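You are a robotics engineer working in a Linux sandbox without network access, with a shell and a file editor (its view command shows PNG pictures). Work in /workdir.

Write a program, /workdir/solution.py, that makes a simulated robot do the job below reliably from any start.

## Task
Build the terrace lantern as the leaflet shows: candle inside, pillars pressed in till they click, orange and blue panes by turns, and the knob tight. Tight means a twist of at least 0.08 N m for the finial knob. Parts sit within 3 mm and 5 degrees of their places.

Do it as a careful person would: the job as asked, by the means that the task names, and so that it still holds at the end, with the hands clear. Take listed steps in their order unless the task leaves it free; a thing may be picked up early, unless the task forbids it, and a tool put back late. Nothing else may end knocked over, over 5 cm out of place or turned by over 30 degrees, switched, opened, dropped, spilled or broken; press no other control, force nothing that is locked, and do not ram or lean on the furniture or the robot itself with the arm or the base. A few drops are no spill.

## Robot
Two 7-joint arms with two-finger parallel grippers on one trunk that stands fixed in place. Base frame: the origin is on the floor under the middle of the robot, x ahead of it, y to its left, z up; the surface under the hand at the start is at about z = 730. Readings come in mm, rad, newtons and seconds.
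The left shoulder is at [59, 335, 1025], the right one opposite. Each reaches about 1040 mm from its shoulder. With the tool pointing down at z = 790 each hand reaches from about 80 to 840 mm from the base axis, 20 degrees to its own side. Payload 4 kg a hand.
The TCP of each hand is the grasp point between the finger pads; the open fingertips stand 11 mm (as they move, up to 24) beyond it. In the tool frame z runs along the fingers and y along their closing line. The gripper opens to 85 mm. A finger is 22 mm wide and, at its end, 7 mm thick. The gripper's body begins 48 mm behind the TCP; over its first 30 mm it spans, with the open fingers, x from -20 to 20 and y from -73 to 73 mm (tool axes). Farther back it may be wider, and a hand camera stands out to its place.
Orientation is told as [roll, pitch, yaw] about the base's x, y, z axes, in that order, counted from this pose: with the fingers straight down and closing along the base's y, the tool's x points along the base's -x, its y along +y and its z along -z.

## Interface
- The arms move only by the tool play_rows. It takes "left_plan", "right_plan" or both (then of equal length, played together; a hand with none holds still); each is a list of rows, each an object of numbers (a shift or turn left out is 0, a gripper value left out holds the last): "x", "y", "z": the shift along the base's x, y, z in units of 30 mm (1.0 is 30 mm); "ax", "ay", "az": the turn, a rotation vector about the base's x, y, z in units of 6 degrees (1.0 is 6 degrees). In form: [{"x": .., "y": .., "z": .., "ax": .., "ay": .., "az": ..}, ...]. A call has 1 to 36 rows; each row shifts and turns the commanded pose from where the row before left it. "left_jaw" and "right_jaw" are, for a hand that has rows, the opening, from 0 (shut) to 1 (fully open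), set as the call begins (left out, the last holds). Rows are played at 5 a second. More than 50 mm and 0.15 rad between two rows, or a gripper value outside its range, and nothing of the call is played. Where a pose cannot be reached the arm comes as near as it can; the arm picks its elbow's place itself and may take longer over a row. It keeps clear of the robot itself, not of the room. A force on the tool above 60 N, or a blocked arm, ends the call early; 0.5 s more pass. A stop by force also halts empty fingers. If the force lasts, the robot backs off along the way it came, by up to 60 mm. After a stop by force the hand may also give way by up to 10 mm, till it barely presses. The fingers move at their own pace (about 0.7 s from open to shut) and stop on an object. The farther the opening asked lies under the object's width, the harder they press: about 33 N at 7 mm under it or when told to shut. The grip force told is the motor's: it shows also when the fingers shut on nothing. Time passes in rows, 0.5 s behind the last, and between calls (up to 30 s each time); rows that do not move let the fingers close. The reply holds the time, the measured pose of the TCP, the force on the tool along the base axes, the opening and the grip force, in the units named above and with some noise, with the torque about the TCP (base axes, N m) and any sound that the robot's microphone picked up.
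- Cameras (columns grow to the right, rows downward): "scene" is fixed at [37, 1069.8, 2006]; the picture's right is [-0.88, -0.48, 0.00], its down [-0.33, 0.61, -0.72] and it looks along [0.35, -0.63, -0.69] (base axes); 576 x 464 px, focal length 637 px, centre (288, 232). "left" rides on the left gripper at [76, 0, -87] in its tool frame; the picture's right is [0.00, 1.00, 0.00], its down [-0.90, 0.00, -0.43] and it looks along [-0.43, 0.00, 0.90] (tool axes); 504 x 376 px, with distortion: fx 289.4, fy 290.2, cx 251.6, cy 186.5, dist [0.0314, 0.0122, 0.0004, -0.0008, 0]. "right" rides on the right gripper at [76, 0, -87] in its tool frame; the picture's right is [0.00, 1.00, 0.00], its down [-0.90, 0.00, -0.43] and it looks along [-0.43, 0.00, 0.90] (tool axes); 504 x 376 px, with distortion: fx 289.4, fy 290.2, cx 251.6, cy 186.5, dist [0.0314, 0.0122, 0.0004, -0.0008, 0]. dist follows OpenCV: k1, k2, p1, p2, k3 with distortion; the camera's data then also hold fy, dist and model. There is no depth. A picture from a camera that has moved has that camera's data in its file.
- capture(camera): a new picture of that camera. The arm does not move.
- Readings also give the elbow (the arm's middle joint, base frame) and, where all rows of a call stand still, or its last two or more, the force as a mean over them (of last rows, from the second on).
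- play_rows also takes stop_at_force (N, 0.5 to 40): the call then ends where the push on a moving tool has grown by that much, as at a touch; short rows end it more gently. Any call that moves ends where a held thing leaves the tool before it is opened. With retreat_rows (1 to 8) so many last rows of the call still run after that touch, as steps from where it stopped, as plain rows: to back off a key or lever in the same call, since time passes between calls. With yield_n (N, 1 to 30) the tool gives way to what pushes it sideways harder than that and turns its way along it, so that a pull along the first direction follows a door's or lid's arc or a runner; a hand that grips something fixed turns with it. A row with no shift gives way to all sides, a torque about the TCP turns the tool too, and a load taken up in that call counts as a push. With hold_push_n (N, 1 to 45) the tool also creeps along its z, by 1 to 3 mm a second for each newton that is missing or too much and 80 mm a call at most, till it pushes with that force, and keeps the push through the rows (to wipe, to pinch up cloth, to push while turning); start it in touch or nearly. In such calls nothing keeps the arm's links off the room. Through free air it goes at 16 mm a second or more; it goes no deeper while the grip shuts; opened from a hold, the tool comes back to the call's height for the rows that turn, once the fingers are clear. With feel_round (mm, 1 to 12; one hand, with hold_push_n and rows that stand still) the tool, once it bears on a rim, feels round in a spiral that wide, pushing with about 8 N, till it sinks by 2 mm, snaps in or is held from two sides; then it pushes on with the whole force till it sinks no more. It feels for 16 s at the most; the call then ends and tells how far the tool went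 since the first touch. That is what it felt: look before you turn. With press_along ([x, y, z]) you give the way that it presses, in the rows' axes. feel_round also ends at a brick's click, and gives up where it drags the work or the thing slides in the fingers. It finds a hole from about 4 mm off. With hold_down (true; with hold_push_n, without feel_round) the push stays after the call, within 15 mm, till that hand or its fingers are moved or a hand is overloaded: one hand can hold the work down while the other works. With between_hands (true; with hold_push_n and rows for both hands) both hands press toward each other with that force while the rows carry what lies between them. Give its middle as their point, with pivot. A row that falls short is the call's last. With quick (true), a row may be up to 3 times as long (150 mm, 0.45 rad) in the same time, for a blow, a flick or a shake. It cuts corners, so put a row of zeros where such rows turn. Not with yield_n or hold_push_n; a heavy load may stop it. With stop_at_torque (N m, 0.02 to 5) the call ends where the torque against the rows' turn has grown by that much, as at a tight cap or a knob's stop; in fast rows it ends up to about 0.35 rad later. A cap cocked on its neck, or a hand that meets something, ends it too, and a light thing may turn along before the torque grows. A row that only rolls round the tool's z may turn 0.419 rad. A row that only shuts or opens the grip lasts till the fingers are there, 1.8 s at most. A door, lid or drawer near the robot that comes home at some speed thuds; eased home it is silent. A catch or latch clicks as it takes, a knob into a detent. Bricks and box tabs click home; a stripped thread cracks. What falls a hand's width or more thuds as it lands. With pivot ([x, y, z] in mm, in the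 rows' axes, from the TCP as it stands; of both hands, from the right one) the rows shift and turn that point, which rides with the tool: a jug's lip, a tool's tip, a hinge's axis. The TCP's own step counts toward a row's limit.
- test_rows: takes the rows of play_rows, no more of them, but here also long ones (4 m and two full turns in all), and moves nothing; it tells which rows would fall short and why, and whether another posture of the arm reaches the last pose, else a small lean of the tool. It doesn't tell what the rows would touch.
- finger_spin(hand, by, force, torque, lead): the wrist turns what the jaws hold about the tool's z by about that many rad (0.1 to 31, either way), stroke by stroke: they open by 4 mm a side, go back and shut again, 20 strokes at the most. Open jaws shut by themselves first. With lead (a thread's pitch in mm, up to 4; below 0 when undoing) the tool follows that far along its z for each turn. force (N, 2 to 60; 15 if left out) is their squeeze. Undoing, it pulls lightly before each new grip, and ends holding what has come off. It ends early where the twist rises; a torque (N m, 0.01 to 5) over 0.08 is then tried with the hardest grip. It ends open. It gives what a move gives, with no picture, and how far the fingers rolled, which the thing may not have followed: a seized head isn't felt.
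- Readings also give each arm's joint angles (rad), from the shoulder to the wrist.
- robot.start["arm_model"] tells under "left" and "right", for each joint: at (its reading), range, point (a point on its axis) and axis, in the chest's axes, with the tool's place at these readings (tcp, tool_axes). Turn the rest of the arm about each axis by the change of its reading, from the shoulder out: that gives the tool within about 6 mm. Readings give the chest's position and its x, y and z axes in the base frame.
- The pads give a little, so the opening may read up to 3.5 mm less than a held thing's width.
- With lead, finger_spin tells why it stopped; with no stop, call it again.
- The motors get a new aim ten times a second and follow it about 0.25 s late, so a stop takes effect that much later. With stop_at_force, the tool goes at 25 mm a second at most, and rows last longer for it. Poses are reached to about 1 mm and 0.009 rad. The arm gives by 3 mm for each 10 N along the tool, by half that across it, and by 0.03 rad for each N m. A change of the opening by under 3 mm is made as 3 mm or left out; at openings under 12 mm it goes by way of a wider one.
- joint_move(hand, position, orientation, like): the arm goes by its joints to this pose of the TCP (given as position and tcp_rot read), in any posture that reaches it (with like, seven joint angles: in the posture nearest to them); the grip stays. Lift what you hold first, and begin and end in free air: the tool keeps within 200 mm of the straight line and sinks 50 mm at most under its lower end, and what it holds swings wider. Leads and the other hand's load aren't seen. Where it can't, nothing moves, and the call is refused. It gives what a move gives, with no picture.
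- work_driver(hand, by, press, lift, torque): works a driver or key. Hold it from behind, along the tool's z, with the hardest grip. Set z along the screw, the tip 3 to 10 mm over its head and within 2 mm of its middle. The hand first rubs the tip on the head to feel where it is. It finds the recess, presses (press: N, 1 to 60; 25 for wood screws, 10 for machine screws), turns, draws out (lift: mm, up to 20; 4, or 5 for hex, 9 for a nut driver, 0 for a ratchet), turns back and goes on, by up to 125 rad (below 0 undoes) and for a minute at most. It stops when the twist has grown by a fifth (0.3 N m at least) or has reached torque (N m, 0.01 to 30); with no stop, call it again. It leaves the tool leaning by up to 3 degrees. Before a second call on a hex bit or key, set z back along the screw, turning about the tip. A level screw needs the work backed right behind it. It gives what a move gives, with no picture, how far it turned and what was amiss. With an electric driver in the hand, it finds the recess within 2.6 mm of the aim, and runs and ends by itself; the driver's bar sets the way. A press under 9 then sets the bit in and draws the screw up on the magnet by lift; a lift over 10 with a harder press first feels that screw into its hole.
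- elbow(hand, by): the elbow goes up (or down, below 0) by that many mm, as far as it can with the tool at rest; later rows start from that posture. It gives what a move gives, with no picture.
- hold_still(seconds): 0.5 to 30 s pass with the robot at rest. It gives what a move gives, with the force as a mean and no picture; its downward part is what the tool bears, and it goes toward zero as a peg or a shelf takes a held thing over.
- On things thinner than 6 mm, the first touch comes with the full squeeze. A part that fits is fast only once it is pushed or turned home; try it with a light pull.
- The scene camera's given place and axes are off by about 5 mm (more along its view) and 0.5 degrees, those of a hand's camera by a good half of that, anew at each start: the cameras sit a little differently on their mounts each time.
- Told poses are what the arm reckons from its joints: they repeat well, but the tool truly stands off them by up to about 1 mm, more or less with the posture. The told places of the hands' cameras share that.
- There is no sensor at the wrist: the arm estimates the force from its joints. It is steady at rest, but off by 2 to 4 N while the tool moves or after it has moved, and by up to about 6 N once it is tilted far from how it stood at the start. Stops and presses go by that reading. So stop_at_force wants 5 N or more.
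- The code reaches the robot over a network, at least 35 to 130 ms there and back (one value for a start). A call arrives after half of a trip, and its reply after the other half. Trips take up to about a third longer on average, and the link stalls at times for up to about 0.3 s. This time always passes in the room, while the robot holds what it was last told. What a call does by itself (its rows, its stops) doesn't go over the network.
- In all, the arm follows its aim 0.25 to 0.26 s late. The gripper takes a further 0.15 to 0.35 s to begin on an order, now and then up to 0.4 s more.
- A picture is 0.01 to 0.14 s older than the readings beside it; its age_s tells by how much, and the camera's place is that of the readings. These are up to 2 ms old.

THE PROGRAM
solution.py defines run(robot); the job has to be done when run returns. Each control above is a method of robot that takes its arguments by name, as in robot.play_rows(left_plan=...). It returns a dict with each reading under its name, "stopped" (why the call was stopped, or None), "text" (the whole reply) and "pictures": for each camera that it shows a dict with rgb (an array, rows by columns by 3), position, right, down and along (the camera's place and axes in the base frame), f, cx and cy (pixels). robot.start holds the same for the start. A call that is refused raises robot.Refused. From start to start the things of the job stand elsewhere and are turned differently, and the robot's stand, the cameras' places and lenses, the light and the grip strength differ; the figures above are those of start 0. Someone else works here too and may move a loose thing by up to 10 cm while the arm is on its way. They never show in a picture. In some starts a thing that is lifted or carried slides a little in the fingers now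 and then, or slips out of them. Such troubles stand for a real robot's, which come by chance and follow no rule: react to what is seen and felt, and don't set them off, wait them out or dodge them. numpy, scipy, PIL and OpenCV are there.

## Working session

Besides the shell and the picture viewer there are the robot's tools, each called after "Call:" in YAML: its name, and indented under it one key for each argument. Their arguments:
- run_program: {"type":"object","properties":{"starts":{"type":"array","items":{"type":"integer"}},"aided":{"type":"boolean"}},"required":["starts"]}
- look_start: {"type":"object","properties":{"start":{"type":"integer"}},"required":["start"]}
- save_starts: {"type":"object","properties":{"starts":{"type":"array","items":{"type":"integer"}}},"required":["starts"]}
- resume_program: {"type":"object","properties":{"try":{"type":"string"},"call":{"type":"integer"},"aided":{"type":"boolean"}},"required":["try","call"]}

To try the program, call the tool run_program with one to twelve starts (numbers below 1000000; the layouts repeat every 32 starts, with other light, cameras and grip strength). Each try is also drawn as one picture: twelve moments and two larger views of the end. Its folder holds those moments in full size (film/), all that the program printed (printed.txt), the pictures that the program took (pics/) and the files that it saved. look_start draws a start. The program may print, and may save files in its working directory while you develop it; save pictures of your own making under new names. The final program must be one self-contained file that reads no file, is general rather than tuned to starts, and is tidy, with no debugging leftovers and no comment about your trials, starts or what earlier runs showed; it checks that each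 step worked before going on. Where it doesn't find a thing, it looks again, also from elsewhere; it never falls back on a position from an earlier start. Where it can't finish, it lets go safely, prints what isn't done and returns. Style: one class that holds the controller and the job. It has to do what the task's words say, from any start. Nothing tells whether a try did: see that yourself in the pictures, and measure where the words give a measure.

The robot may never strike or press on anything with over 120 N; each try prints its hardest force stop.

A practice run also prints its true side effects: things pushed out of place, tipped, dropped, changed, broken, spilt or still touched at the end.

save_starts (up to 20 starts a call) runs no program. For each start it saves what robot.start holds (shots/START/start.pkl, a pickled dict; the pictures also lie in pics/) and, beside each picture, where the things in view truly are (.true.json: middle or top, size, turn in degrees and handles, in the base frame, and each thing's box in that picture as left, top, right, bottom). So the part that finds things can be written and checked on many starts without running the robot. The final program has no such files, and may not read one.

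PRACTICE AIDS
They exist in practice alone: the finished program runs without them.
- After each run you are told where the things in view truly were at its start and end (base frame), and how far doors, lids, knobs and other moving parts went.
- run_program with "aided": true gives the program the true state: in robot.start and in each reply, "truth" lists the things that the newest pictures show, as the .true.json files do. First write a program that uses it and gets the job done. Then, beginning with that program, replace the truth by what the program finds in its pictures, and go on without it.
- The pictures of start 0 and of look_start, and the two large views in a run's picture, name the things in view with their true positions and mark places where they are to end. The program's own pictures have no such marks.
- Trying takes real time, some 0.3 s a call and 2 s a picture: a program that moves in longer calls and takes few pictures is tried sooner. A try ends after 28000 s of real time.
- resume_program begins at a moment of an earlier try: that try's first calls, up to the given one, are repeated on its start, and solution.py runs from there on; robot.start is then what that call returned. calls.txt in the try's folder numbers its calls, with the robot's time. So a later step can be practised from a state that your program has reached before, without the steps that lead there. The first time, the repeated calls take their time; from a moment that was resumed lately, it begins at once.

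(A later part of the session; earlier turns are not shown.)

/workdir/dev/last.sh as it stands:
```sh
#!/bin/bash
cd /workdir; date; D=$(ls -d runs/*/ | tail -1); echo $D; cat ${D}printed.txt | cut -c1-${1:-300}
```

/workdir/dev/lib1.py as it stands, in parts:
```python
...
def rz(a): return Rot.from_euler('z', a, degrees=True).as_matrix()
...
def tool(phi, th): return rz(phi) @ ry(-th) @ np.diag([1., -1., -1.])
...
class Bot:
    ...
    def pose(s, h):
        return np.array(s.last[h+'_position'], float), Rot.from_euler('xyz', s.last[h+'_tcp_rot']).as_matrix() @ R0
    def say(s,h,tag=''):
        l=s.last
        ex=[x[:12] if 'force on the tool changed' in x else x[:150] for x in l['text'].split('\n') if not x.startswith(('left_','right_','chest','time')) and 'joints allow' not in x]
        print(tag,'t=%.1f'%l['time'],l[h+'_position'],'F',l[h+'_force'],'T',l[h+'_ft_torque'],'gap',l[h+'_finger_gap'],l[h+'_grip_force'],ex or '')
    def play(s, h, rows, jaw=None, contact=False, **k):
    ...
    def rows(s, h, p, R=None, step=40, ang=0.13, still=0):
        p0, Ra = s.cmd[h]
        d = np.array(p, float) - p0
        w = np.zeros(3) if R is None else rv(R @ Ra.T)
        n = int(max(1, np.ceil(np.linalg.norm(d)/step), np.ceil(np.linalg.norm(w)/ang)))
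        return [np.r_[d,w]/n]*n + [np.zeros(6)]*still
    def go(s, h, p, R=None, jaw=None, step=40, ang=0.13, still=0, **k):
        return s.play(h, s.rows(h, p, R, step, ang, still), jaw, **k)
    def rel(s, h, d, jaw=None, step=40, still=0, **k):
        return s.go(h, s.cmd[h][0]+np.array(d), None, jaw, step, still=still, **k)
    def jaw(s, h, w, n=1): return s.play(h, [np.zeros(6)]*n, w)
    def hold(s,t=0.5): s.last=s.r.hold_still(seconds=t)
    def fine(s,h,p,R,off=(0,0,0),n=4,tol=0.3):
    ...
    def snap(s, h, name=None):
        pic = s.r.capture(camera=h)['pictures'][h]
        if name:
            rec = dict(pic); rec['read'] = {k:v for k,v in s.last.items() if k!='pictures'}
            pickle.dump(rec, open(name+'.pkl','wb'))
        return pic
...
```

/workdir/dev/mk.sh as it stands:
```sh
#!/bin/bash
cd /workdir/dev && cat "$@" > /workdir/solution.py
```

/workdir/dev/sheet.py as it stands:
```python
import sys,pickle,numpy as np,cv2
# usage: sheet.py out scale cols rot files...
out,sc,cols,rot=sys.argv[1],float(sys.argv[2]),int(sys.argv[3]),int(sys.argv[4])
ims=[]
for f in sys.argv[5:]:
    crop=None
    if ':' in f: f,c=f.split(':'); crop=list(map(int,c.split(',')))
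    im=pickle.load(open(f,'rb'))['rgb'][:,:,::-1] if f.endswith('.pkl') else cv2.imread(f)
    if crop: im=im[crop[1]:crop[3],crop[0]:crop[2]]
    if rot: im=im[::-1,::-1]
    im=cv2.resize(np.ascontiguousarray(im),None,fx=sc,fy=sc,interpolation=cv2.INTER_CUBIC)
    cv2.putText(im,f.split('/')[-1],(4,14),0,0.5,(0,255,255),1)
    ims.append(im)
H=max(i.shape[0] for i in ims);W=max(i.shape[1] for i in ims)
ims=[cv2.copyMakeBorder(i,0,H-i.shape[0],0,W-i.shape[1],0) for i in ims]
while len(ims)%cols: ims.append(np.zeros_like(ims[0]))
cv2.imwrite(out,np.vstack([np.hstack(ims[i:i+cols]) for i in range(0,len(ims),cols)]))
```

```bash
cd /workdir; dev/last.sh 220 | head -40; cd runs/012_start1; python ../../dev/sheet.py ../../v/a.png 0.75 4 1 c3.pkl c8.pkl k0.pkl k1.pkl k2.pkl k3.pkl k4.pkl k5.pkl k6.pkl k7.pkl k8.pkl k9.pkl
```

```text
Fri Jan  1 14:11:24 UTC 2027
runs/012_start1/
!!REACH t=3.0 [485.1, -241.8, 1051.9] F [2.5, -0.7, -1.6] T [0.02, 0.53, -0.11] gap 85.2 0.0 ['right hand out of reach, approached as far as the arm can: row 4 (row 4: joint 6, 7 at its end (1 is at the shoulder); short 
[-0.436, 1.127, -2.047, 1.449, 1.133, 2.051, 3.061]
!!REACH t=4.3 [484.0, -239.5, 1050.1] F [1.7, -0.9, -1.0] T [0.04, 0.44, -0.11] gap 60.0 0.0 ['right hand out of reach, approached as far as the arm can: row 1 (row 1: joint 6, 7 at its end (1 is at the shoulder); short 
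!!REACH t=5.1 [483.7, -238.1, 1048.0] F [1.0, -2.6, 0.2] T [0.24, 0.32, -0.09] gap 60.4 0.1 ['right hand out of reach, approached as far as the arm can: row 1 (row 1: joint 6, 7 at its end (1 is at the shoulder); short b
!!REACH t=11.7 [466.6, -207.4, 996.5] F [2.0, -0.7, -2.3] T [0.05, 0.29, -0.15] gap 60.0 0.2 ['right hand out of reach, approached as far as the arm can: row 30 (row 30: joint 6, 7 at its end (1 is at the shoulder); shor
at t=11.7 [466.6, -207.4, 996.5] F [2.0, -0.7, -2.3] T [0.05, 0.29, -0.15] gap 60.0 0.2 ['right hand out of reach, approached as far as the arm can: row 30 (row 30: joint 6, 7 at its end (1 is at the shoulder); short by 
grip t=12.9 [466.5, -207.4, 996.5] F [2.4, -2.2, 0.1] T [0.3, 0.36, -0.09] gap 30.0 0.1 
!!REACH t=13.7 [465.5, -206.8, 1005.5] F [1.6, -3.0, -2.3] T [0.37, 0.25, -0.08] gap 30.0 0.0 ['right hand out of reach, approached as far as the arm can: row 1 (row 1: joint 6, 7 at its end (1 is at the shoulder); short
!!REACH t=14.6 [465.2, -206.9, 1004.4] F [3.1, -3.2, 0.3] T [0.4, 0.47, -0.07] gap 30.0 0.0 ['right hand out of reach, approached as far as the arm can: row 1 (row 1: joint 6, 7 at its end (1 is at the shoulder); short b
!!REACH t=15.5 [465.4, -207.1, 1003.3] F [1.6, -3.0, 1.4] T [0.36, 0.26, -0.05] gap 30.0 0.1 ['right hand out of reach, approached as far as the arm can: row 1 (row 1: joint 6, 7 at its end (1 is at the shoulder); short 
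!!REACH t=16.3 [467.9, -206.6, 1000.5] F [2.5, -3.6, 0.4] T [0.44, 0.41, -0.06] gap 30.0 0.1 ['right hand out of reach, approached as far as the arm can: row 1 (row 1: joint 6, 7 at its end (1 is at the shoulder); short 
!!REACH t=17.1 [470.3, -205.9, 998.4] F [2.2, -2.2, -0.6] T [0.19, 0.42, -0.1] gap 30.0 0.1 ['right hand out of reach, approached as far as the arm can: row 1 (row 1: joint 6, 7 at its end (1 is at the shoulder); short b
(array([ 260.82,  -23.9 , -144.2 ]), 1)
down t=20.1 [470.4, -205.4, 963.5] F [0.8, -2.5, 2.2] T [0.33, 0.38, 0.07] gap 30.0 0.0 
feel t=32.8 [470.5, -205.6, 883.3] F [0.4, -0.3, 0.2] T [0.0, 0.15, 0.05] gap 30.0 0.0 
time: 32.8
left_position: [489.7, 236.0, 1052.7]
left_tcp_rot: [0.0, 0.0, 0.0]
left_force: [-0.7, 0.0, -0.2]
left_mean force: [-0.62, 0.05, -0.1]
left_ft_torque: [-0.06, -0.16, -0.01]
left_finger_gap: 85.2
left_grip_force: 0.0
left_joint angles: [-0.157, 0.37, -0.541, 1.438, 0.19, 1.388, 2.752]
left_elbow: [206.2, 358.9, 1417.9]
right_position: [470.5, -205.6, 883.3]
right_tcp_rot: [-0.106, -0.002, 1.401]
right_force: [0.4, -0.3, 0.2]
right_mean force: [0.66, -0.91, 0.27]
right_ft_torque: [0.0, 0.15, 0.05]
right_finger_gap: 30.0
right_grip_force: 0.0
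right_joint angles: [-0.4, 1.391, -1.906, 1.885, 1.396, 1.838, 3.018]
right_elbow: [435.1, -503.0, 1105.9]
right joints allow a turn about the tool's z of: [6.283, 0.0]
chest position: [0.0, 0.1, 1024.8]
chest axes: [[1.0, 0.0, 0.0], [0.0, 1.0, 0.0], [0.0, 0.0, 1.0]]
down t=35.8 [470.8, -206.0, 847.9] F [-0.3, -1.3, 1.0] T [0.2, 0.13, 0.06] gap 30.0 0.0 
```

View /workdir/v/a.png

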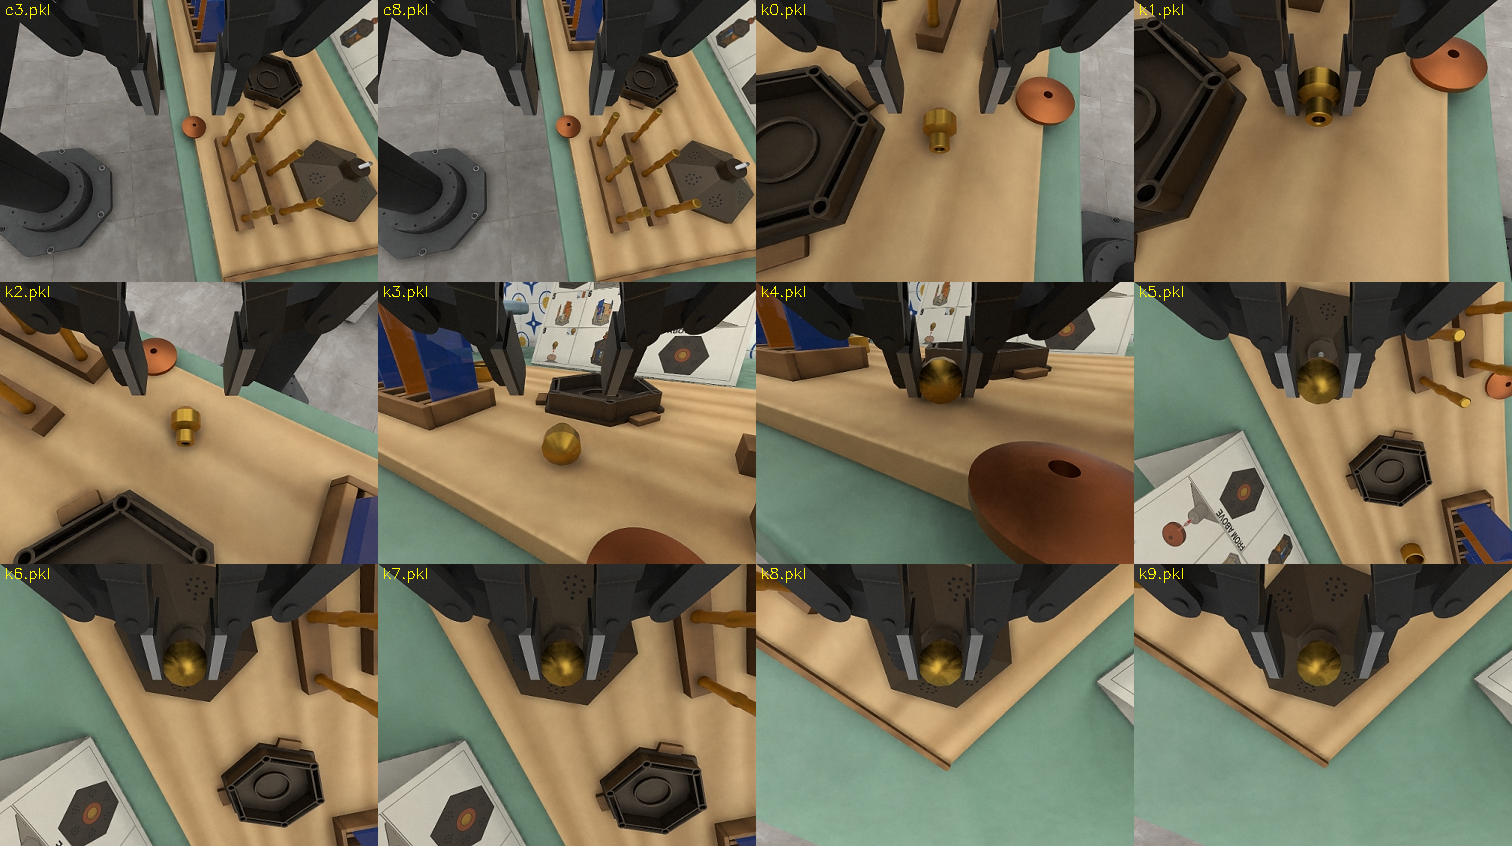

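```bash
cd /workdir; cat > dev/e7.py <<'E'
FL=np.diag([-1.,-1,1])
def dirv(a): return np.array([np.cos(np.radians(a)),np.sin(np.radians(a)),0])
def spin(b,h,C,deg,dz=0,ang=8,still=0,**k):
    n=int(np.ceil(abs(deg)/ang)); p=b.cmd[h][0]; rows=[]
    for i in range(n):
        q=C+rz(deg/n)@(p-C)+[0,0,dz/n]; rows.append(np.r_[q-p,0,0,np.radians(deg/n)]); p=q
    return b.play(h,rows+[Z]*still,**k)
def roll(b,h,deg):
    n=int(np.ceil(abs(deg)/23)); z=b.cmd[h][1][:,2]
    b.play(h,[np.r_[0,0,0,z*np.radians(deg/n)]]*n)
def yaw(b,h):
    y=b.pose(h)[1][:,1]; return np.degrees(np.arctan2(y[0],-y[1]))
def run(robot):
    b = Bot(robot)
    h='right'
    roll(b,h,180); print(b.last['right_joint angles'])
    S=np.array([734.,-225,0])
    R=tool(10,15)
    b.go(h,[521,-99,830],R,jaw=60); b.go(h,[521,-99,775],R,still=1); b.go(h,[521,-99,769],R,step=3,still=1); b.say(h,'at')
    b.jaw(h,30); b.say(h,'grip'); b.rel(h,[0,0,150],still=1); b.snap(h,'c3')
    b.go(h,S+[0,0,900],R,still=1); b.snap(h,'c7'); print(b.fine(h,S+[0,0,855],R,(0,0,-20),n=2)); b.snap(h,'c8')
    b.rel(h,[0,0,-35],step=3,stop_at_force=5); b.say(h,'down'); b.snap(h,'c9')
    if b.pose(h)[0][2]>840:
        b.play(h,[Z]*2,hold_push_n=8,feel_round=4,press_along=[0,0,-1]); b.say(h,'feel')
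        b.rel(h,[0,0,-35],step=3,stop_at_force=5); b.say(h,'down')
    b.jaw(h,60); b.rel(h,[0,0,60],still=1); b.snap(h,'c10')
    K=np.array([591.7,-51.9,757]); R=tool(104,0)
    b.go(h,K+[0,0,150],tool(50,5),jaw=44); b.go(h,K+[0,0,50],R,still=1); b.go(h,K+[0,0,13],R,step=10,still=1); b.say(h,'at')
    b.jaw(h,10); b.say(h,'grip'); b.rel(h,[0,0,30])
    K=np.array([570,-35,757.]); al=30; R=tool(al,0)
    b.go(h,K+[0,0,20],R); b.rel(h,[0,0,-15],step=2,stop_at_force=5); b.say(h,'laid'); b.jaw(h,44); b.rel(h,[0,0,60],still=1)
    b.go(h,K+[-40,-10,140],tool(al,20)); roll(b,h,180); b.say(h,'rolled')
    R=tool(al,40)@FL; P=K-7*dirv(al)+[0,0,13.7]
    b.go(h,P+[0,0,40],R,still=1); b.go(h,P,R,step=10,still=1); b.say(h,'at')
    b.jaw(h,10); b.say(h,'grip'); b.rel(h,[0,0,160]); roll(b,h,-180)
    ph=70; R=tool(ph,50); P=S-13.7*dirv(ph)
    b.go(h,P+[0,0,930],R,still=1); print(b.fine(h,P+[0,0,860],R,13.7*dirv(ph)+[0,0,-26],n=2)); b.say(h,'over')
    b.rel(h,[0,0,-25],step=2,stop_at_force=5); b.say(h,'down'); b.snap(h,'k7')
    z0=b.pose(h)[0][2]
    b.jaw(h,42); b.snap(h,'k8'); b.rel(h,[0,0,20],still=1); b.snap(h,'k9')
    th=15; a0,a1=70,-50
    b.go(h,S-4*dirv(a0)+[0,0,z0+20],tool(a0,th)); z=z0+1
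    for k in range(30):
        b.go(h,S-4*dirv(a0)+[0,0,z],tool(a0,th),still=1)
        if k%3==0: b.snap(h,'s%02d'%k)
        b.jaw(h,10); b.hold(); b.say(h,'%d grip'%k)
        if k<3: b.rel(h,[0,0,-2],contact=True)
        spin(b,h,S,a1-a0,contact=True,stop_at_torque=0.15 if k%2 else 0.25); y=yaw(b,h); b.hold(); b.say(h,'  turn %.0f'%y)
        b.jaw(h,38); b.hold(); b.say(h,'  open')
        if k%3==0: b.snap(h,'t%02d'%k)
        spin(b,h,S,a0-y,ang=20,quick=True)
        z-=0.3
E
dev/mk.sh lib1.py e7.py
```

```text
(no output)
```

Call:
run_program:
  starts: [1]

```text
start 1: the program ran to its end; ended at 485 s after 309 calls; force stops 0; side effects: lantern knob on the floor; picture: runs/013_start1/film.png
truly, at the start (base frame, mm): candle cup middle [699.0, 190.0, 756.0], turned -90.0 degrees; candle middle [699.0, 265.0, 770.0], turned -90.0 degrees; orange glass pane middle [589.0, 280.0, 797.0], turned 0.0 degrees; blue glass pane middle [589.0, 204.0, 797.0], turned 0.0 degrees; orange glass pane middle [589.0, 242.0, 797.0], turned 0.0 degrees; blue glass pane middle [589.0, 166.0, 797.0], turned 0.0 degrees; orange glass pane middle [589.0, 128.0, 797.0], turned 0.0 degrees; blue glass pane middle [589.0, 90.0, 797.0], turned 0.0 degrees; lantern roof middle [734.0, -225.0, 786.0], turned -90.0 degrees; copper cowl middle [521.0, -99.0, 749.0], turned 0.0 degrees; lantern pillar middle [564.0, -145.0, 799.0], turned -90.0 degrees; lantern pillar middle [564.0, -205.0, 799.0], turned -90.0 degrees; lantern pillar middle [564.0, -265.0, 799.0], turned -90.0 degrees; lantern pillar middle [624.0, -145.0, 799.0], turned -90.0 degrees; lantern pillar middle [624.0, -205.0, 799.0], turned -90.0 degrees; lantern pillar middle [624.0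, -265.0, 799.0], turned -90.0 degrees
truly, at the end (base frame, mm): candle cup middle [699.0, 190.0, 756.0], turned -90.0 degrees; candle middle [699.0, 265.0, 770.0], turned -90.0 degrees; orange glass pane middle [589.0, 280.0, 797.0], turned 0.0 degrees; blue glass pane middle [589.0, 204.0, 797.0], turned 0.0 degrees; orange glass pane middle [589.0, 242.0, 797.0], turned 0.0 degrees; blue glass pane middle [589.0, 166.0, 797.0], turned 0.0 degrees; orange glass pane middle [589.0, 128.0, 797.0], turned 0.0 degrees; blue glass pane middle [589.0, 90.0, 797.0], turned 0.0 degrees; lantern roof middle [737.0, -183.0, 786.0], turned -98.0 degrees; copper cowl middle [523.0, -99.0, 749.0], turned 1.0 degrees; lantern pillar middle [564.0, -145.0, 799.0], turned -91.0 degrees; lantern pillar middle [564.0, -205.0, 799.0], turned -90.0 degrees; lantern pillar middle [564.0, -265.0, 799.0], turned -90.0 degrees; lantern pillar middle [624.0, -145.0, 799.0], turned -90.0 degrees; lantern pillar middle [624.0, -205.0, 799.0], turned -90.0 degrees; finial knob middle [342.0, -99.0, 12.0], turned -115.0 degrees
0.0 0.0 
  turn -50 t=366.6 [730.7, -221.6, 829.7] F [1.0, -3.6, -0.4] T [0.55, 0.12, -0.06] gap 10.0 0.0 
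  open t=369.1 [730.7, -221.6, 829.6] F [0.9, -3.7, -0.3] T [0.56, 0.12, -0.06] gap 38.0 0.0 
   resync right [-1.3  0.6 -1.3]
22 grip t=375.8 [733.2, -229.3, 829.9] F [0.5, -1.0, 0.5] T [0.07, 0.21, -0.08] gap 10.0 0.0 
  turn -50 t=381.7 [731.9, -222.0, 830.5] F [1.7, -2.3, -2.1] T [0.19, 0.24, -0.01] gap 10.0 0.0 
  open t=384.2 [731.9, -222.0, 830.5] F [1.8, -2.4, -2.1] T [0.21, 0.25, -0.01] gap 38.0 0.0 
23 grip t=391.2 [732.9, -229.1, 830.2] F [0.9, -0.7, 1.1] T [-0.01, 0.2, 0.05] gap 10.0 0.0 
  turn -50 t=396.1 [731.4, -221.6, 830.4] F [-1.0, -0.7, 0.8] T [0.26, 0.0, -0.05] gap 10.0 0.0 
  open t=398.6 [731.4, -221.6, 830.5] F [-1.0, -0.7, 0.8] T [0.25, 0.0, -0.05] gap 38.0 0.0 
24 grip t=405.1 [733.2, -228.6, 830.2] F [-1.1, -1.5, 0.7] T [0.16, 0.0, 0.0] gap 10.0 0.1 
  turn -50 t=409.8 [731.7, -222.6, 830.1] F [1.4, -2.9, 0.1] T [0.45, 0.26, 0.05] gap 10.0 0.0 
  open t=412.1 [731.7, -222.6, 830.1] F [1.3, -3.1, 0.1] T [0.47, 0.25, 0.06] gap 38.0 0.1 
25 grip t=418.5 [733.0, -228.5, 829.2] F [1.8, -0.5, 0.4] T [-0.01, 0.26, 0.2] gap 10.0 0.1 
  turn -50 t=423.2 [731.9, -222.4, 829.0] F [1.1, -2.3, -0.1] T [0.24, 0.29, -0.08] gap 10.0 0.1 
  open t=425.7 [731.8, -222.4, 829.0] F [1.1, -2.4, -0.1] T [0.25, 0.28, -0.07] gap 38.0 0.0 
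26 grip t=432.2 [732.5, -228.7, 828.9] F [0.2, -0.7, 0.6] T [0.0, 0.22, 0.01] gap 10.0 0.1 
  turn -50 t=437.2 [731.8, -222.5, 828.5] F [1.7, 1.0, 0.6] T [-0.16, 0.34, -0.1] gap 10.0 0.1 
  open t=439.7 [731.8, -222.5, 828.5] F [1.8, 1.0, 0.7] T [-0.15, 0.34, -0.1] gap 38.0 0.0 
27 grip t=446.3 [732.4, -229.2, 827.7] F [0.6, -0.6, -0.6] T [0.07, 0.18, 0.12] gap 10.0 0.1 
  turn -50 t=451.4 [730.9, -221.7, 828.4] F [1.3, -0.1, -0.7] T [-0.09, 0.25, -0.08] gap 10.0 0.1 
  open t=453.7 [730.9, -221.7, 828.4] F [1.2, -0.3, -0.8] T [-0.05, 0.24, -0.08] gap 38.0 0.2 
28 grip t=460.1 [732.9, -229.3, 828.3] F [0.6, -1.9, -0.6] T [0.31, 0.13, 0.03] gap 10.0 0.1 
  turn -50 t=465.2 [731.5, -221.5, 828.1] F [1.7, -1.6, 1.9] T [0.22, 0.37, -0.01] gap 10.0 0.1 
  open t=467.4 [731.5, -221.5, 828.1] F [1.6, -1.5, 2.0] T [0.22, 0.36, 0.0] gap 38.0 0.0 
29 grip t=473.9 [732.7, -228.6, 827.2] F [0.7, -0.6, -0.8] T [0.05, 0.02, 0.07] gap 10.0 0.2 
  turn -50 t=480.0 [731.4, -221.4, 827.5] F [0.3, -0.7, -0.9] T [0.1, 0.17, 0.01] gap 10.0 0.0 
  open t=482.3 [731.4, -221.4, 827.5] F [0.4, -0.8, -0.8] T [0.11, 0.19, 0.0] gap 38.0 0.0
```

```bash
cd /workdir; dev/last.sh 200 | head -40; cd runs/013_start1; python ../../dev/sheet.py ../../v/a.png 0.75 4 1 c3.pkl c7.pkl c8.pkl c9.pkl c10.pkl k7.pkl k8.pkl s00.pkl
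```

```text
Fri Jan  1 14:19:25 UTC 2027
runs/013_start1/
[1.005, 0.545, 1.335, 1.489, -0.525, 1.524, 0.318]
at t=8.8 [520.9, -98.5, 769.8] F [2.5, -0.3, 0.9] T [-0.08, 0.32, 0.06] gap 60.0 0.2 
   resync right [0.7 0.6 6. ]
grip t=10.0 [521.7, -98.3, 775.2] F [-2.0, -1.1, 13.6] T [0.0, 0.08, -0.01] gap 29.2 6.6 
(array([0.33, 0.14, 0.3 ]), 1)
down t=19.8 [734.1, -225.1, 820.0] F [1.5, -0.6, 0.1] T [0.04, 0.43, 0.01] gap 30.4 0.1 
at t=29.9 [592.0, -52.7, 770.1] F [0.3, -2.7, -0.3] T [0.41, 0.18, -0.03] gap 44.4 0.0 
grip t=31.2 [592.0, -52.6, 770.3] F [0.2, -2.7, -0.1] T [0.4, 0.17, -0.04] gap 23.6 24.9 
laid t=36.3 [569.5, -34.8, 770.3] F [0.3, -2.0, 1.1] T [0.27, 0.12, 0.08] gap 23.6 24.2 ['stopped in r']
rolled t=43.7 [530.3, -44.8, 897.1] F [0.6, -1.3, -0.5] T [0.22, 0.16, 0.03] gap 44.4 0.0 
at t=47.1 [564.2, -39.0, 770.7] F [1.5, 0.6, 1.3] T [-0.26, 0.31, 0.02] gap 44.4 0.1 
grip t=48.5 [564.2, -38.9, 770.8] F [1.7, 0.5, 1.4] T [-0.28, 0.32, 0.02] gap 23.6 24.4 
(array([-0.42,  0.07, -0.02]), 1)
over t=59.3 [729.8, -238.0, 860.0] F [1.6, -2.2, 1.4] T [0.15, 0.33, 0.32] gap 10.4 0.1 
down t=62.5 [730.2, -238.3, 835.4] F [0.0, 0.4, 2.6] T [-0.38, 0.16, 0.14] gap 10.4 0.0 
0 grip t=70.5 [732.4, -228.2, 836.1] F [1.9, -3.4, 1.1] T [0.45, 0.35, 0.05] gap 10.4 0.0 
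  turn -50 t=76.1 [731.6, -222.2, 834.5] F [1.4, -2.6, 0.0] T [0.41, 0.2, 0.06] gap 10.4 0.2 
  open t=78.6 [731.6, -222.2, 834.5] F [1.2, -2.5, 0.0] T [0.39, 0.17, 0.06] gap 38.4 0.1 
1 grip t=84.7 [732.1, -228.6, 836.0] F [1.3, -1.6, 0.8] T [0.21, 0.42, 0.05] gap 10.4 0.1 
  turn -50 t=91.7 [731.8, -221.6, 834.1] F [0.0, -1.5, 3.3] T [0.46, 0.28, -0.05] gap 10.4 0.1 
  open t=94.8 [731.9, -221.3, 834.2] F [-0.6, -4.0, -0.9] T [0.64, 0.05, 0.0] gap 38.4 0.0 
2 grip t=100.6 [732.4, -228.6, 836.2] F [-0.2, -0.3, -0.2] T [0.13, 0.08, -0.03] gap 10.4 0.2 
  turn -50 t=107.6 [730.8, -222.0, 834.4] F [0.4, -4.5, 3.6] T [0.39, 0.33, -0.07] gap 10.8 0.5 
  open t=110.0 [732.1, -221.6, 833.6] F [3.1, -2.8, -0.6] T [0.34, 0.49, -0.18] gap 37.6 0.1 
3 grip t=116.4 [732.6, -228.9, 834.8] F [-0.2, -0.9, 1.5] T [0.07, 0.15, -0.07] gap 9.6 0.1 
  turn 55 t=118.8 [731.5, -227.8, 834.5] F [2.1, -1.5, 1.4] T [0.2, 0.38, 0.2] gap 9.6 0.1 
  open t=121.2 [731.5, -227.8, 834.6] F [2.1, -1.4, 1.5] T [0.18, 0.39, 0.2] gap 38.4 0.0 
4 grip t=125.5 [732.9, -228.9, 835.4] F [1.5, -0.6, 0.7] T [0.03, 0.26, 0.11] gap 9.2 0.0 
  turn -50 t=131.0 [731.9, -221.7, 836.0] F [-0.8, -2.4, 1.3] T [0.36, 0.1, 0.0] gap 9.2 0.0 
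  open t=133.5 [731.9, -221.8, 836.4] F [0.7, -2.9, -0.3] T [0.39, 0.3, -0.05] gap 38.0 0.1 
5 grip t=139.9 [733.1, -228.6, 835.3] F [1.1, -2.3, 1.0] T [0.2, 0.32, 0.14] gap 10.0 0.2 
  turn -50 t=144.6 [731.0, -222.3, 835.8] F [1.4, -0.5, -0.4] T [0.02, 0.3, -0.12] gap 10.0 0.1 
  open t=146.9 [731.0, -222.4, 835.8] F [1.4, -0.6, -0.4] T [0.02, 0.31, -0.13] gap 38.0 0.0 
6 grip t=153.2 [732.9, -229.1, 835.0] F [1.8, -0.3, -0.1] T [0.0, 0.36, 0.07] gap 10.0 0.1 
  turn -50 t=158.1 [731.5, -221.6, 834.9] F [3.1, -1.5, -0.3] T [0.24, 0.61, -0.25] gap 10.0 0.1 
  open t=160.6 [731.5, -221.6, 834.9] F [3.1, -1.6, -0.4] T [0.24, 0.6, -0.25] gap 38.0 0.1 
7 grip t=167.0 [732.8, -229.2, 834.5] F [0.6, -1.8, 1.5] T [0.17, 0.21, 0.06] gap 10.0 0.0 
  turn -50 t=171.7 [731.5, -221.8, 835.1] F [1.7, -1.8, 0.7] T [0.11, 0.37, -0.22] gap 10.0 0.1 
```

View /workdir/v/a.png

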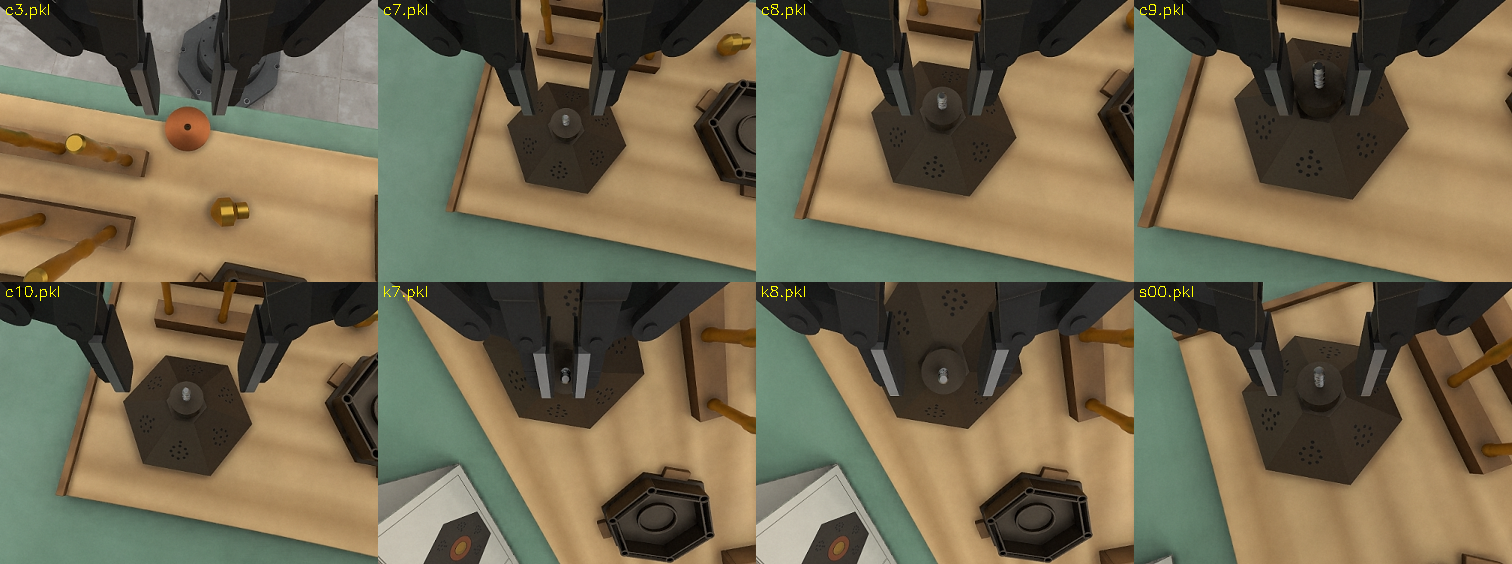

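```bash
cd /workdir; ls runs/013_start1/film runs/013_start1/pics | head -40; sed -n 28,45p runs/013_start1/calls.txt; grep -n heard runs/013_start1/printed.txt
```

```text
runs/013_start1/film:
00_0s.png
01_25s.png
02_50s.png
03_68s.png
04_97s.png
05_130s.png
06_166s.png
07_212s.png
08_268s.png
09_315s.png
10_395s.png
11_485s.png

runs/013_start1/pics:
000_left.json
000_left.png
000_right.json
000_right.png
000_scene.json
000_scene.png
009_right.json
009_right.png
012_right.json
012_right.png
016_right.json
016_right.png
019_right.json
019_right.png
022_right.json
022_right.png
051_right.json
051_right.png
053_right.json
053_right.png
055_right.json
055_right.png
059_right.json
059_right.png
068_right.json
28 38.7 s play_rows
29 40.0 s play_rows
30 43.7 s play_rows
31 45.5 s play_rows
32 47.1 s play_rows
33 48.5 s play_rows
34 50.1 s play_rows
35 53.9 s play_rows
36 56.1 s play_rows
37 57.3 s play_rows
38 58.3 s play_rows
39 59.3 s play_rows
40 62.5 s play_rows
41 62.6 s capture
42 64.0 s play_rows
43 64.1 s capture
44 65.1 s play_rows
45 65.2 s capture
```

View /workdir/runs/013_start1/film.png

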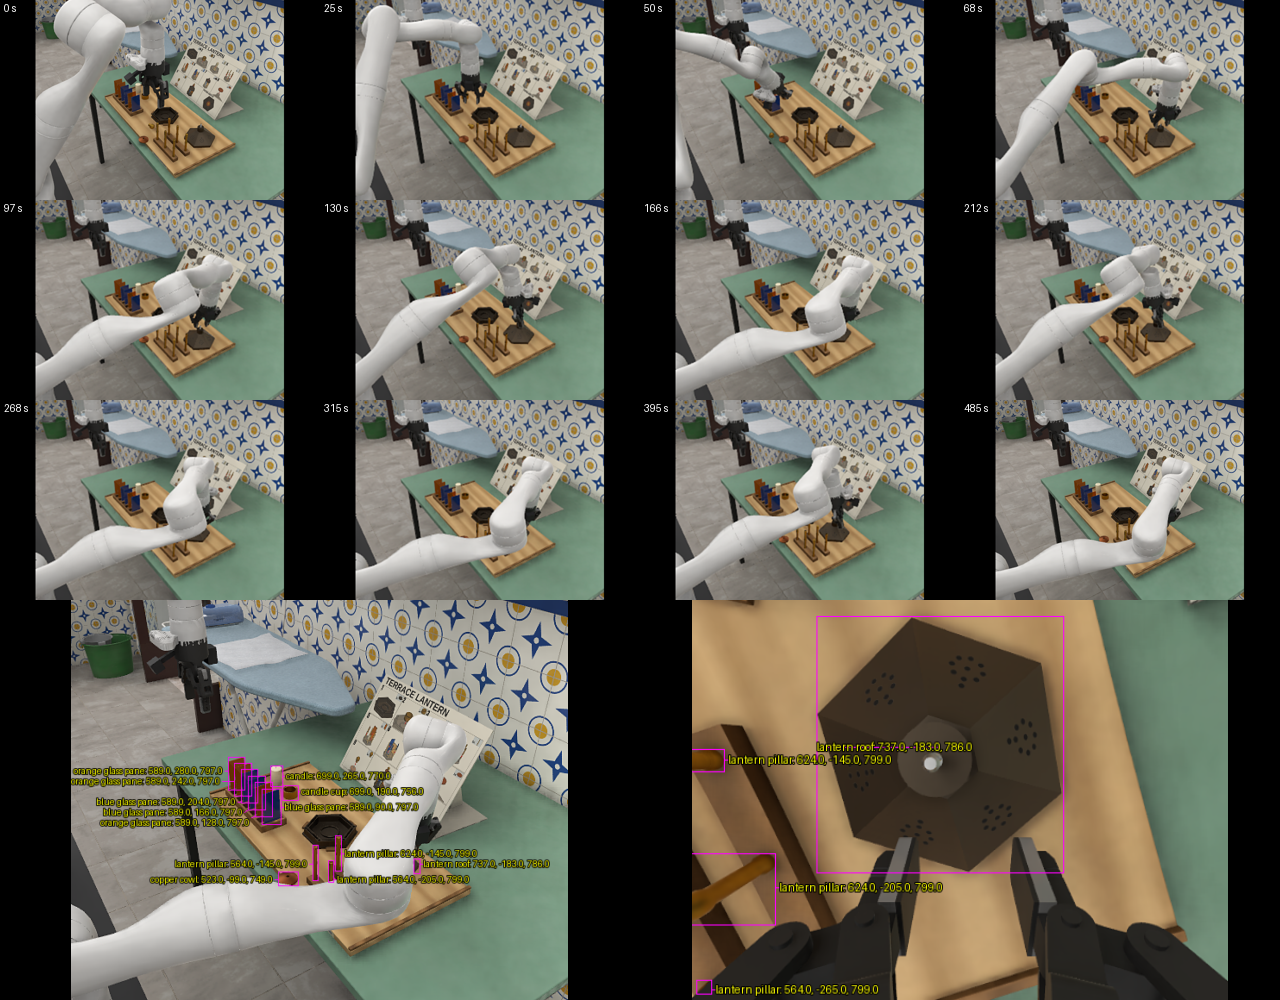

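```bash
cd /workdir; python dev/sheet.py v/a.png 2.5 2 0 runs/013_start1/film/02_50s.png:100,60,400,330 runs/013_start1/film/03_68s.png:100,60,400,330; python -c "
import cv2;print(cv2.imread('runs/013_start1/film/02_50s.png').shape)"
```

```text
(400, 640, 3)
```

View /workdir/v/a.png

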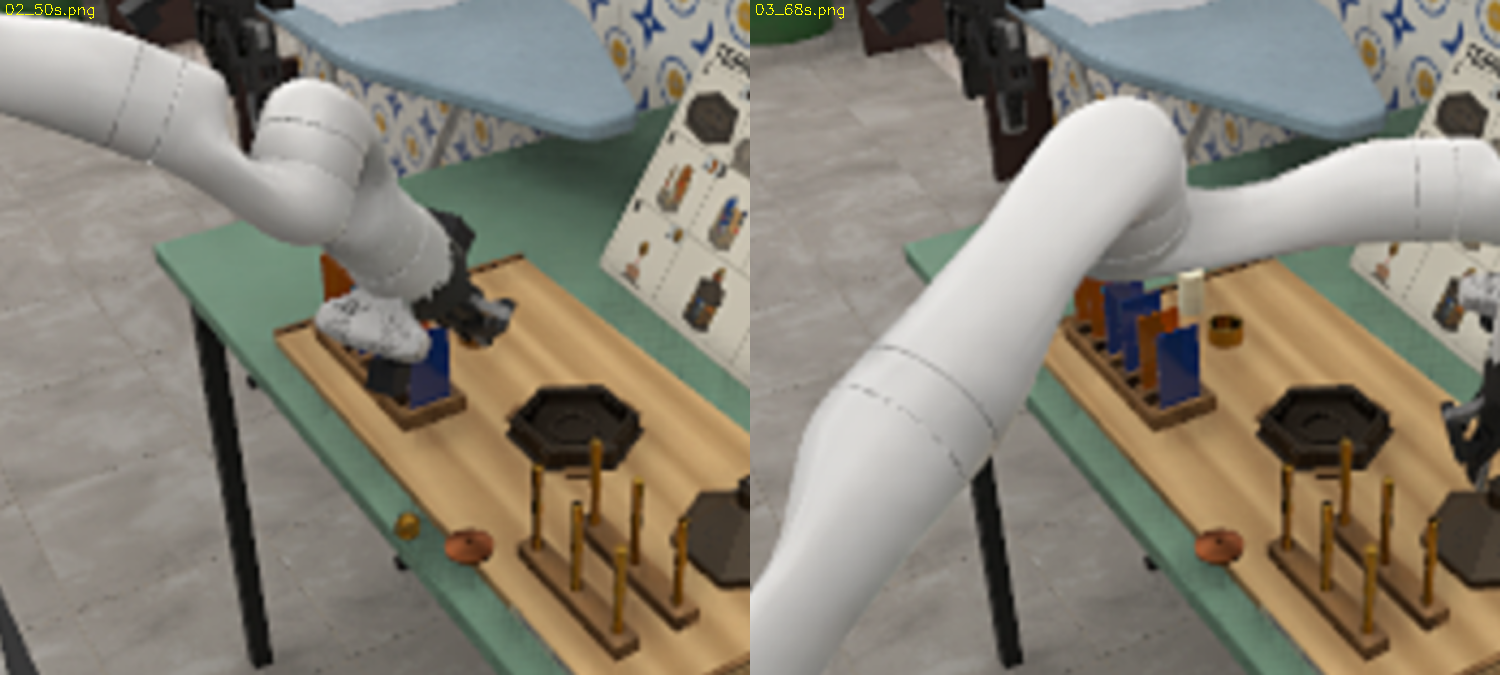

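```bash
cd /workdir; cat > dev/e7.py <<'E'
FL=np.diag([-1.,-1,1])
def dirv(a): return np.array([np.cos(np.radians(a)),np.sin(np.radians(a)),0])
def spin(b,h,C,deg,dz=0,ang=8,still=0,**k):
    n=int(np.ceil(abs(deg)/ang)); p=b.cmd[h][0]; rows=[]
    for i in range(n):
        q=C+rz(deg/n)@(p-C)+[0,0,dz/n]; rows.append(np.r_[q-p,0,0,np.radians(deg/n)]); p=q
    return b.play(h,rows+[Z]*still,**k)
def roll(b,h,deg):
    n=int(np.ceil(abs(deg)/23)); z=b.cmd[h][1][:,2]
    b.play(h,[np.r_[0,0,0,z*np.radians(deg/n)]]*n)
def yaw(b,h):
    y=b.pose(h)[1][:,1]; return np.degrees(np.arctan2(y[0],-y[1]))
def run(robot):
    b = Bot(robot)
    h='right'
    gap=lambda:b.last[h+'_finger_gap']
    roll(b,h,180)
    S=np.array([734.,-225,0])
    R=tool(10,12)
    b.go(h,[522,-99,830],R,jaw=51); b.go(h,[522,-99,776],R,still=1); b.go(h,[522,-99,764],R,step=2,stop_at_force=5); b.say(h,'at')
    b.jaw(h,30); b.say(h,'grip'); b.rel(h,[0,0,30],step=6); b.say(h,'lift'); b.rel(h,[0,0,120],step=20,still=1); b.snap(h,'c3')
    if gap()<40: return
    b.go(h,S+[0,0,900],R,still=1); b.snap(h,'c7')
    for off in ((2,0),(0,1.2),(0,0)):
        print(off,b.fine(h,S+[*off,854],R,(0,0,-20),n=2)); b.snap(h,'c8')
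        b.rel(h,[0,0,-35],step=2,stop_at_force=5); b.say(h,'down'); b.snap(h,'c9_%d'%(10*sum(off)))
        if b.pose(h)[0][2]<835: break
        b.rel(h,[0,0,854-b.pose(h)[0][2]],step=5)
    if b.pose(h)[0][2]>840:
        b.rel(h,[0,0,-35],step=2,stop_at_force=5)
        b.play(h,[Z]*2,hold_push_n=8,feel_round=4,press_along=[0,0,-1]); b.say(h,'feel')
        b.rel(h,[0,0,-35],step=3,stop_at_force=5); b.say(h,'down')
    b.jaw(h,60); b.rel(h,[0,0,60],still=1); b.snap(h,'c10')
    K=np.array([591.7,-51.9,757]); R=tool(104,0)
    b.go(h,K+[0,0,150],tool(50,5),jaw=44); b.go(h,K+[0,0,50],R,still=1); b.go(h,K+[0,0,13],R,step=10,still=1); b.say(h,'at')
    b.jaw(h,10); b.say(h,'grip'); b.rel(h,[0,0,15],step=5)
    K=np.array([580,-55,757.]); al=60; R=tool(al,0)
    b.go(h,K+[0,0,20],R); b.rel(h,[0,0,-15],step=2,stop_at_force=5); b.say(h,'laid'); b.jaw(h,44); b.rel(h,[0,0,130],still=1)
    K=np.array([580,-55,757.]); R=tool(al,40); P=K-7*dirv(al)+[0,0,13.7]
    b.go(h,P+[0,0,120],R,still=1); print(b.last['right_joint angles'])
    b.go(h,P+[0,0,40],R,still=1); b.snap(h,'k3'); b.say(h,'above')
    return
E
python - <<'E'
import re
s=open('/workdir/dev/e7.py').read()
s=s.replace("K=np.array([580,-55,757.]); al=60","K=np.array([580,-35,757.]); al=25").replace("K=np.array([580,-55,757.]); R=tool(al,40); P=K-7*dirv(al)+[0,0,13.7]","R=tool(al,50); P=K-9*dirv(al)+[0,0,12.2]")
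s=s[:s.rindex("    return\n")]+'''    b.go(h,P,R,step=10,still=1); b.say(h,'at')
    b.jaw(h,10); b.say(h,'grip'); b.snap(h,'k4'); b.rel(h,[0,0,30],step=6); b.say(h,'lift'); b.rel(h,[0,0,140],step=20)
    if gap()<20: return
    ph=55
    b.go(h,[690,-150,940],tool(ph,45)); print(b.last['right_joint angles']); roll(b,h,180); print(b.last['right_joint angles'])
    R=tool(ph,40)@FL; P=S-12.2*dirv(ph); u=dirv(ph); v=dirv(ph+90)
    b.go(h,P+[0,0,900],R,still=1); b.snap(h,'k5'); print(b.last['right_joint angles'])
    for i,off in enumerate(((0,2.5),(0,-1.7),(1.7,0),(-1.7,0),(0,1),(0,0))):
        print(off,b.fine(h,P+off[0]*u+off[1]*v+[0,0,859],R,12.2*u+[0,0,-28],n=2)); b.snap(h,'k6_%d'%i)
        b.rel(h,[0,0,-15],step=1.5,stop_at_force=5); b.say(h,'down'); b.snap(h,'k7_%d'%i)
        z0=b.pose(h)[0][2]
        if gap()<20: return
        if i<5: b.rel(h,[0,0,859-z0],step=5)
    b.jaw(h,42); b.hold(); b.snap(h,'k8'); b.rel(h,[0,0,30],still=1); b.snap(h,'k9'); roll(b,h,-180)
    th=15; a0,a1=70,-50
    b.go(h,S-4*dirv(a0)+[0,0,z0+30],tool(a0,th)); z=z0
    for k in range(30):
        b.go(h,S-4*dirv(a0)+[0,0,z],tool(a0,th),still=1)
        if k%3==0: b.snap(h,'s%02d'%k)
        b.jaw(h,10); b.say(h,'%d grip'%k)
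        if gap()<20: return
        if k<3: b.rel(h,[0,0,-2],contact=True)
        spin(b,h,S,a1-a0,contact=True,stop_at_torque=0.3); y=yaw(b,h); b.say(h,'  turn %.0f'%y)
        b.jaw(h,38); b.say(h,'  open')
        if k%3==0: b.snap(h,'t%02d'%k)
        spin(b,h,S,a0-y,ang=20,quick=True)
        z-=0.25
'''
open('/workdir/dev/e7.py','w').write(s)
E
dev/mk.sh lib1.py e7.py
```

```text
(no output)
```

Call:
run_program:
  starts: [1]

```text
start 1: the program ran to its end; ended at 427 s after 265 calls; force stops 0; side effects: none; picture: runs/014_start1/film.png
truly, at the start (base frame, mm): candle cup middle [699.0, 190.0, 756.0], turned -90.0 degrees; candle middle [699.0, 265.0, 770.0], turned -90.0 degrees; orange glass pane middle [589.0, 280.0, 797.0], turned 0.0 degrees; blue glass pane middle [589.0, 204.0, 797.0], turned 0.0 degrees; orange glass pane middle [589.0, 242.0, 797.0], turned 0.0 degrees; blue glass pane middle [589.0, 166.0, 797.0], turned 0.0 degrees; orange glass pane middle [589.0, 128.0, 797.0], turned 0.0 degrees; blue glass pane middle [589.0, 90.0, 797.0], turned 0.0 degrees; lantern roof middle [734.0, -225.0, 786.0], turned -90.0 degrees; copper cowl middle [521.0, -99.0, 749.0], turned 0.0 degrees; lantern pillar middle [564.0, -145.0, 799.0], turned -90.0 degrees; lantern pillar middle [564.0, -205.0, 799.0], turned -90.0 degrees; lantern pillar middle [564.0, -265.0, 799.0], turned -90.0 degrees; lantern pillar middle [624.0, -145.0, 799.0], turned -90.0 degrees; lantern pillar middle [624.0, -205.0, 799.0], turned -90.0 degrees; lantern pillar middle [624.0, -265.0, 799.0], turned -90.0 degrees
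truly, at the end (base frame, mm): candle cup middle [699.0, 190.0, 756.0], turned -90.0 degrees; candle middle [699.0, 265.0, 770.0], turned -90.0 degrees; orange glass pane middle [589.0, 280.0, 797.0], turned 0.0 degrees; blue glass pane middle [589.0, 204.0, 797.0], turned 0.0 degrees; orange glass pane middle [589.0, 242.0, 797.0], turned 0.0 degrees; blue glass pane middle [589.0, 166.0, 797.0], turned 0.0 degrees; orange glass pane middle [589.0, 128.0, 797.0], turned 0.0 degrees; blue glass pane middle [589.0, 90.0, 797.0], turned 0.0 degrees; lantern roof middle [735.0, -226.0, 786.0], turned 103.0 degrees; copper cowl middle [735.0, -226.0, 813.0], turned -160.0 degrees; lantern pillar middle [564.0, -145.0, 799.0], turned -90.0 degrees; lantern pillar middle [564.0, -205.0, 799.0], turned -90.0 degrees; lantern pillar middle [624.0, -145.0, 799.0], turned -90.0 degrees; lantern pillar middle [624.0, -205.0, 799.0], turned -90.0 degrees; finial knob middle [735.0, -226.0, 834.0], turned -14.0 degrees; lantern base middle [694.0, -10.0, 755.0], turned -90.0 degrees
.07] gap 23.6 25.2 
  turn -50 t=335.3 [730.9, -222.2, 848.2] F [0.3, -1.8, -0.6] T [0.13, 0.17, -0.04] gap 23.6 25.4 
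  open t=336.5 [730.9, -222.1, 848.1] F [0.5, -1.2, -1.0] T [0.13, 0.18, -0.07] gap 38.4 0.0 
22 grip t=342.0 [732.2, -228.3, 848.1] F [1.2, -1.0, -0.4] T [0.14, 0.3, 0.14] gap 23.6 25.0 
  turn -50 t=345.6 [731.1, -222.2, 847.7] F [-1.0, -1.6, 0.8] T [0.28, 0.05, -0.01] gap 23.6 24.7 
  open t=346.8 [731.5, -222.3, 847.6] F [-0.4, -1.6, -0.1] T [0.27, 0.1, -0.02] gap 38.4 0.1 
23 grip t=352.3 [732.6, -228.7, 848.0] F [3.3, -0.4, -0.2] T [-0.1, 0.54, 0.12] gap 23.6 24.4 
  turn -50 t=356.7 [732.1, -223.7, 847.6] F [2.9, -2.6, 1.0] T [0.48, 0.7, -0.08] gap 23.6 24.4 
  open t=358.6 [731.7, -222.4, 847.7] F [1.8, -3.6, 0.9] T [0.62, 0.51, -0.03] gap 38.4 0.1 
24 grip t=364.0 [732.9, -229.0, 846.9] F [0.6, -2.5, 0.8] T [0.3, 0.17, 0.1] gap 23.6 24.8 
  turn -50 t=367.6 [732.3, -221.7, 846.7] F [-0.3, -3.9, 1.4] T [0.39, 0.13, -0.01] gap 23.6 24.8 
  open t=368.8 [731.9, -221.5, 847.9] F [0.3, -2.6, -1.3] T [0.25, 0.15, 0.0] gap 38.4 0.1 
25 grip t=374.2 [732.5, -229.1, 847.2] F [0.9, -2.4, 0.3] T [0.24, 0.3, -0.03] gap 23.6 24.5 
  turn -50 t=377.8 [731.6, -221.5, 846.8] F [1.0, 0.0, 0.7] T [-0.01, 0.2, -0.09] gap 23.6 24.8 
  open t=379.0 [731.4, -221.5, 846.8] F [-0.1, 0.0, -0.1] T [-0.02, 0.15, -0.1] gap 38.4 0.0 
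26 grip t=384.3 [732.7, -228.9, 846.7] F [0.6, 0.2, 1.2] T [-0.14, 0.1, -0.05] gap 23.6 24.7 
  turn -50 t=389.2 [731.6, -221.5, 846.6] F [-1.2, -2.8, -0.2] T [0.39, 0.01, 0.1] gap 23.6 24.8 
  open t=390.4 [731.7, -221.8, 846.7] F [-1.2, -3.6, -0.2] T [0.43, -0.04, 0.11] gap 38.4 0.0 
27 grip t=395.9 [732.6, -228.7, 846.8] F [1.2, 0.1, 0.1] T [-0.11, 0.36, 0.05] gap 23.6 24.6 
  turn -50 t=399.9 [730.8, -221.6, 846.5] F [1.2, -0.6, -1.4] T [0.05, 0.29, -0.08] gap 23.6 24.5 
  open t=401.3 [731.2, -221.9, 846.5] F [0.5, -0.3, -2.0] T [-0.04, 0.14, -0.08] gap 38.4 0.0 
28 grip t=406.8 [733.0, -228.8, 846.5] F [2.1, -0.3, 1.5] T [-0.12, 0.25, 0.15] gap 23.6 24.9 
  turn -50 t=410.4 [730.5, -221.7, 846.5] F [1.4, -2.2, -1.1] T [0.39, 0.39, -0.14] gap 23.6 24.8 
  open t=411.6 [730.5, -221.7, 846.5] F [1.5, -2.3, -1.2] T [0.36, 0.41, -0.09] gap 38.4 0.1 
29 grip t=416.7 [732.5, -228.8, 845.5] F [-0.2, -1.3, 1.9] T [0.11, 0.11, 0.0] gap 23.6 24.6 
  turn -50 t=422.3 [731.0, -222.1, 845.6] F [0.4, -0.9, -0.7] T [0.03, 0.13, 0.07] gap 23.6 25.0 
  open t=424.2 [731.5, -222.4, 845.7] F [1.0, -2.4, -0.1] T [0.34, 0.2, 0.06] gap 38.4 0.1
```

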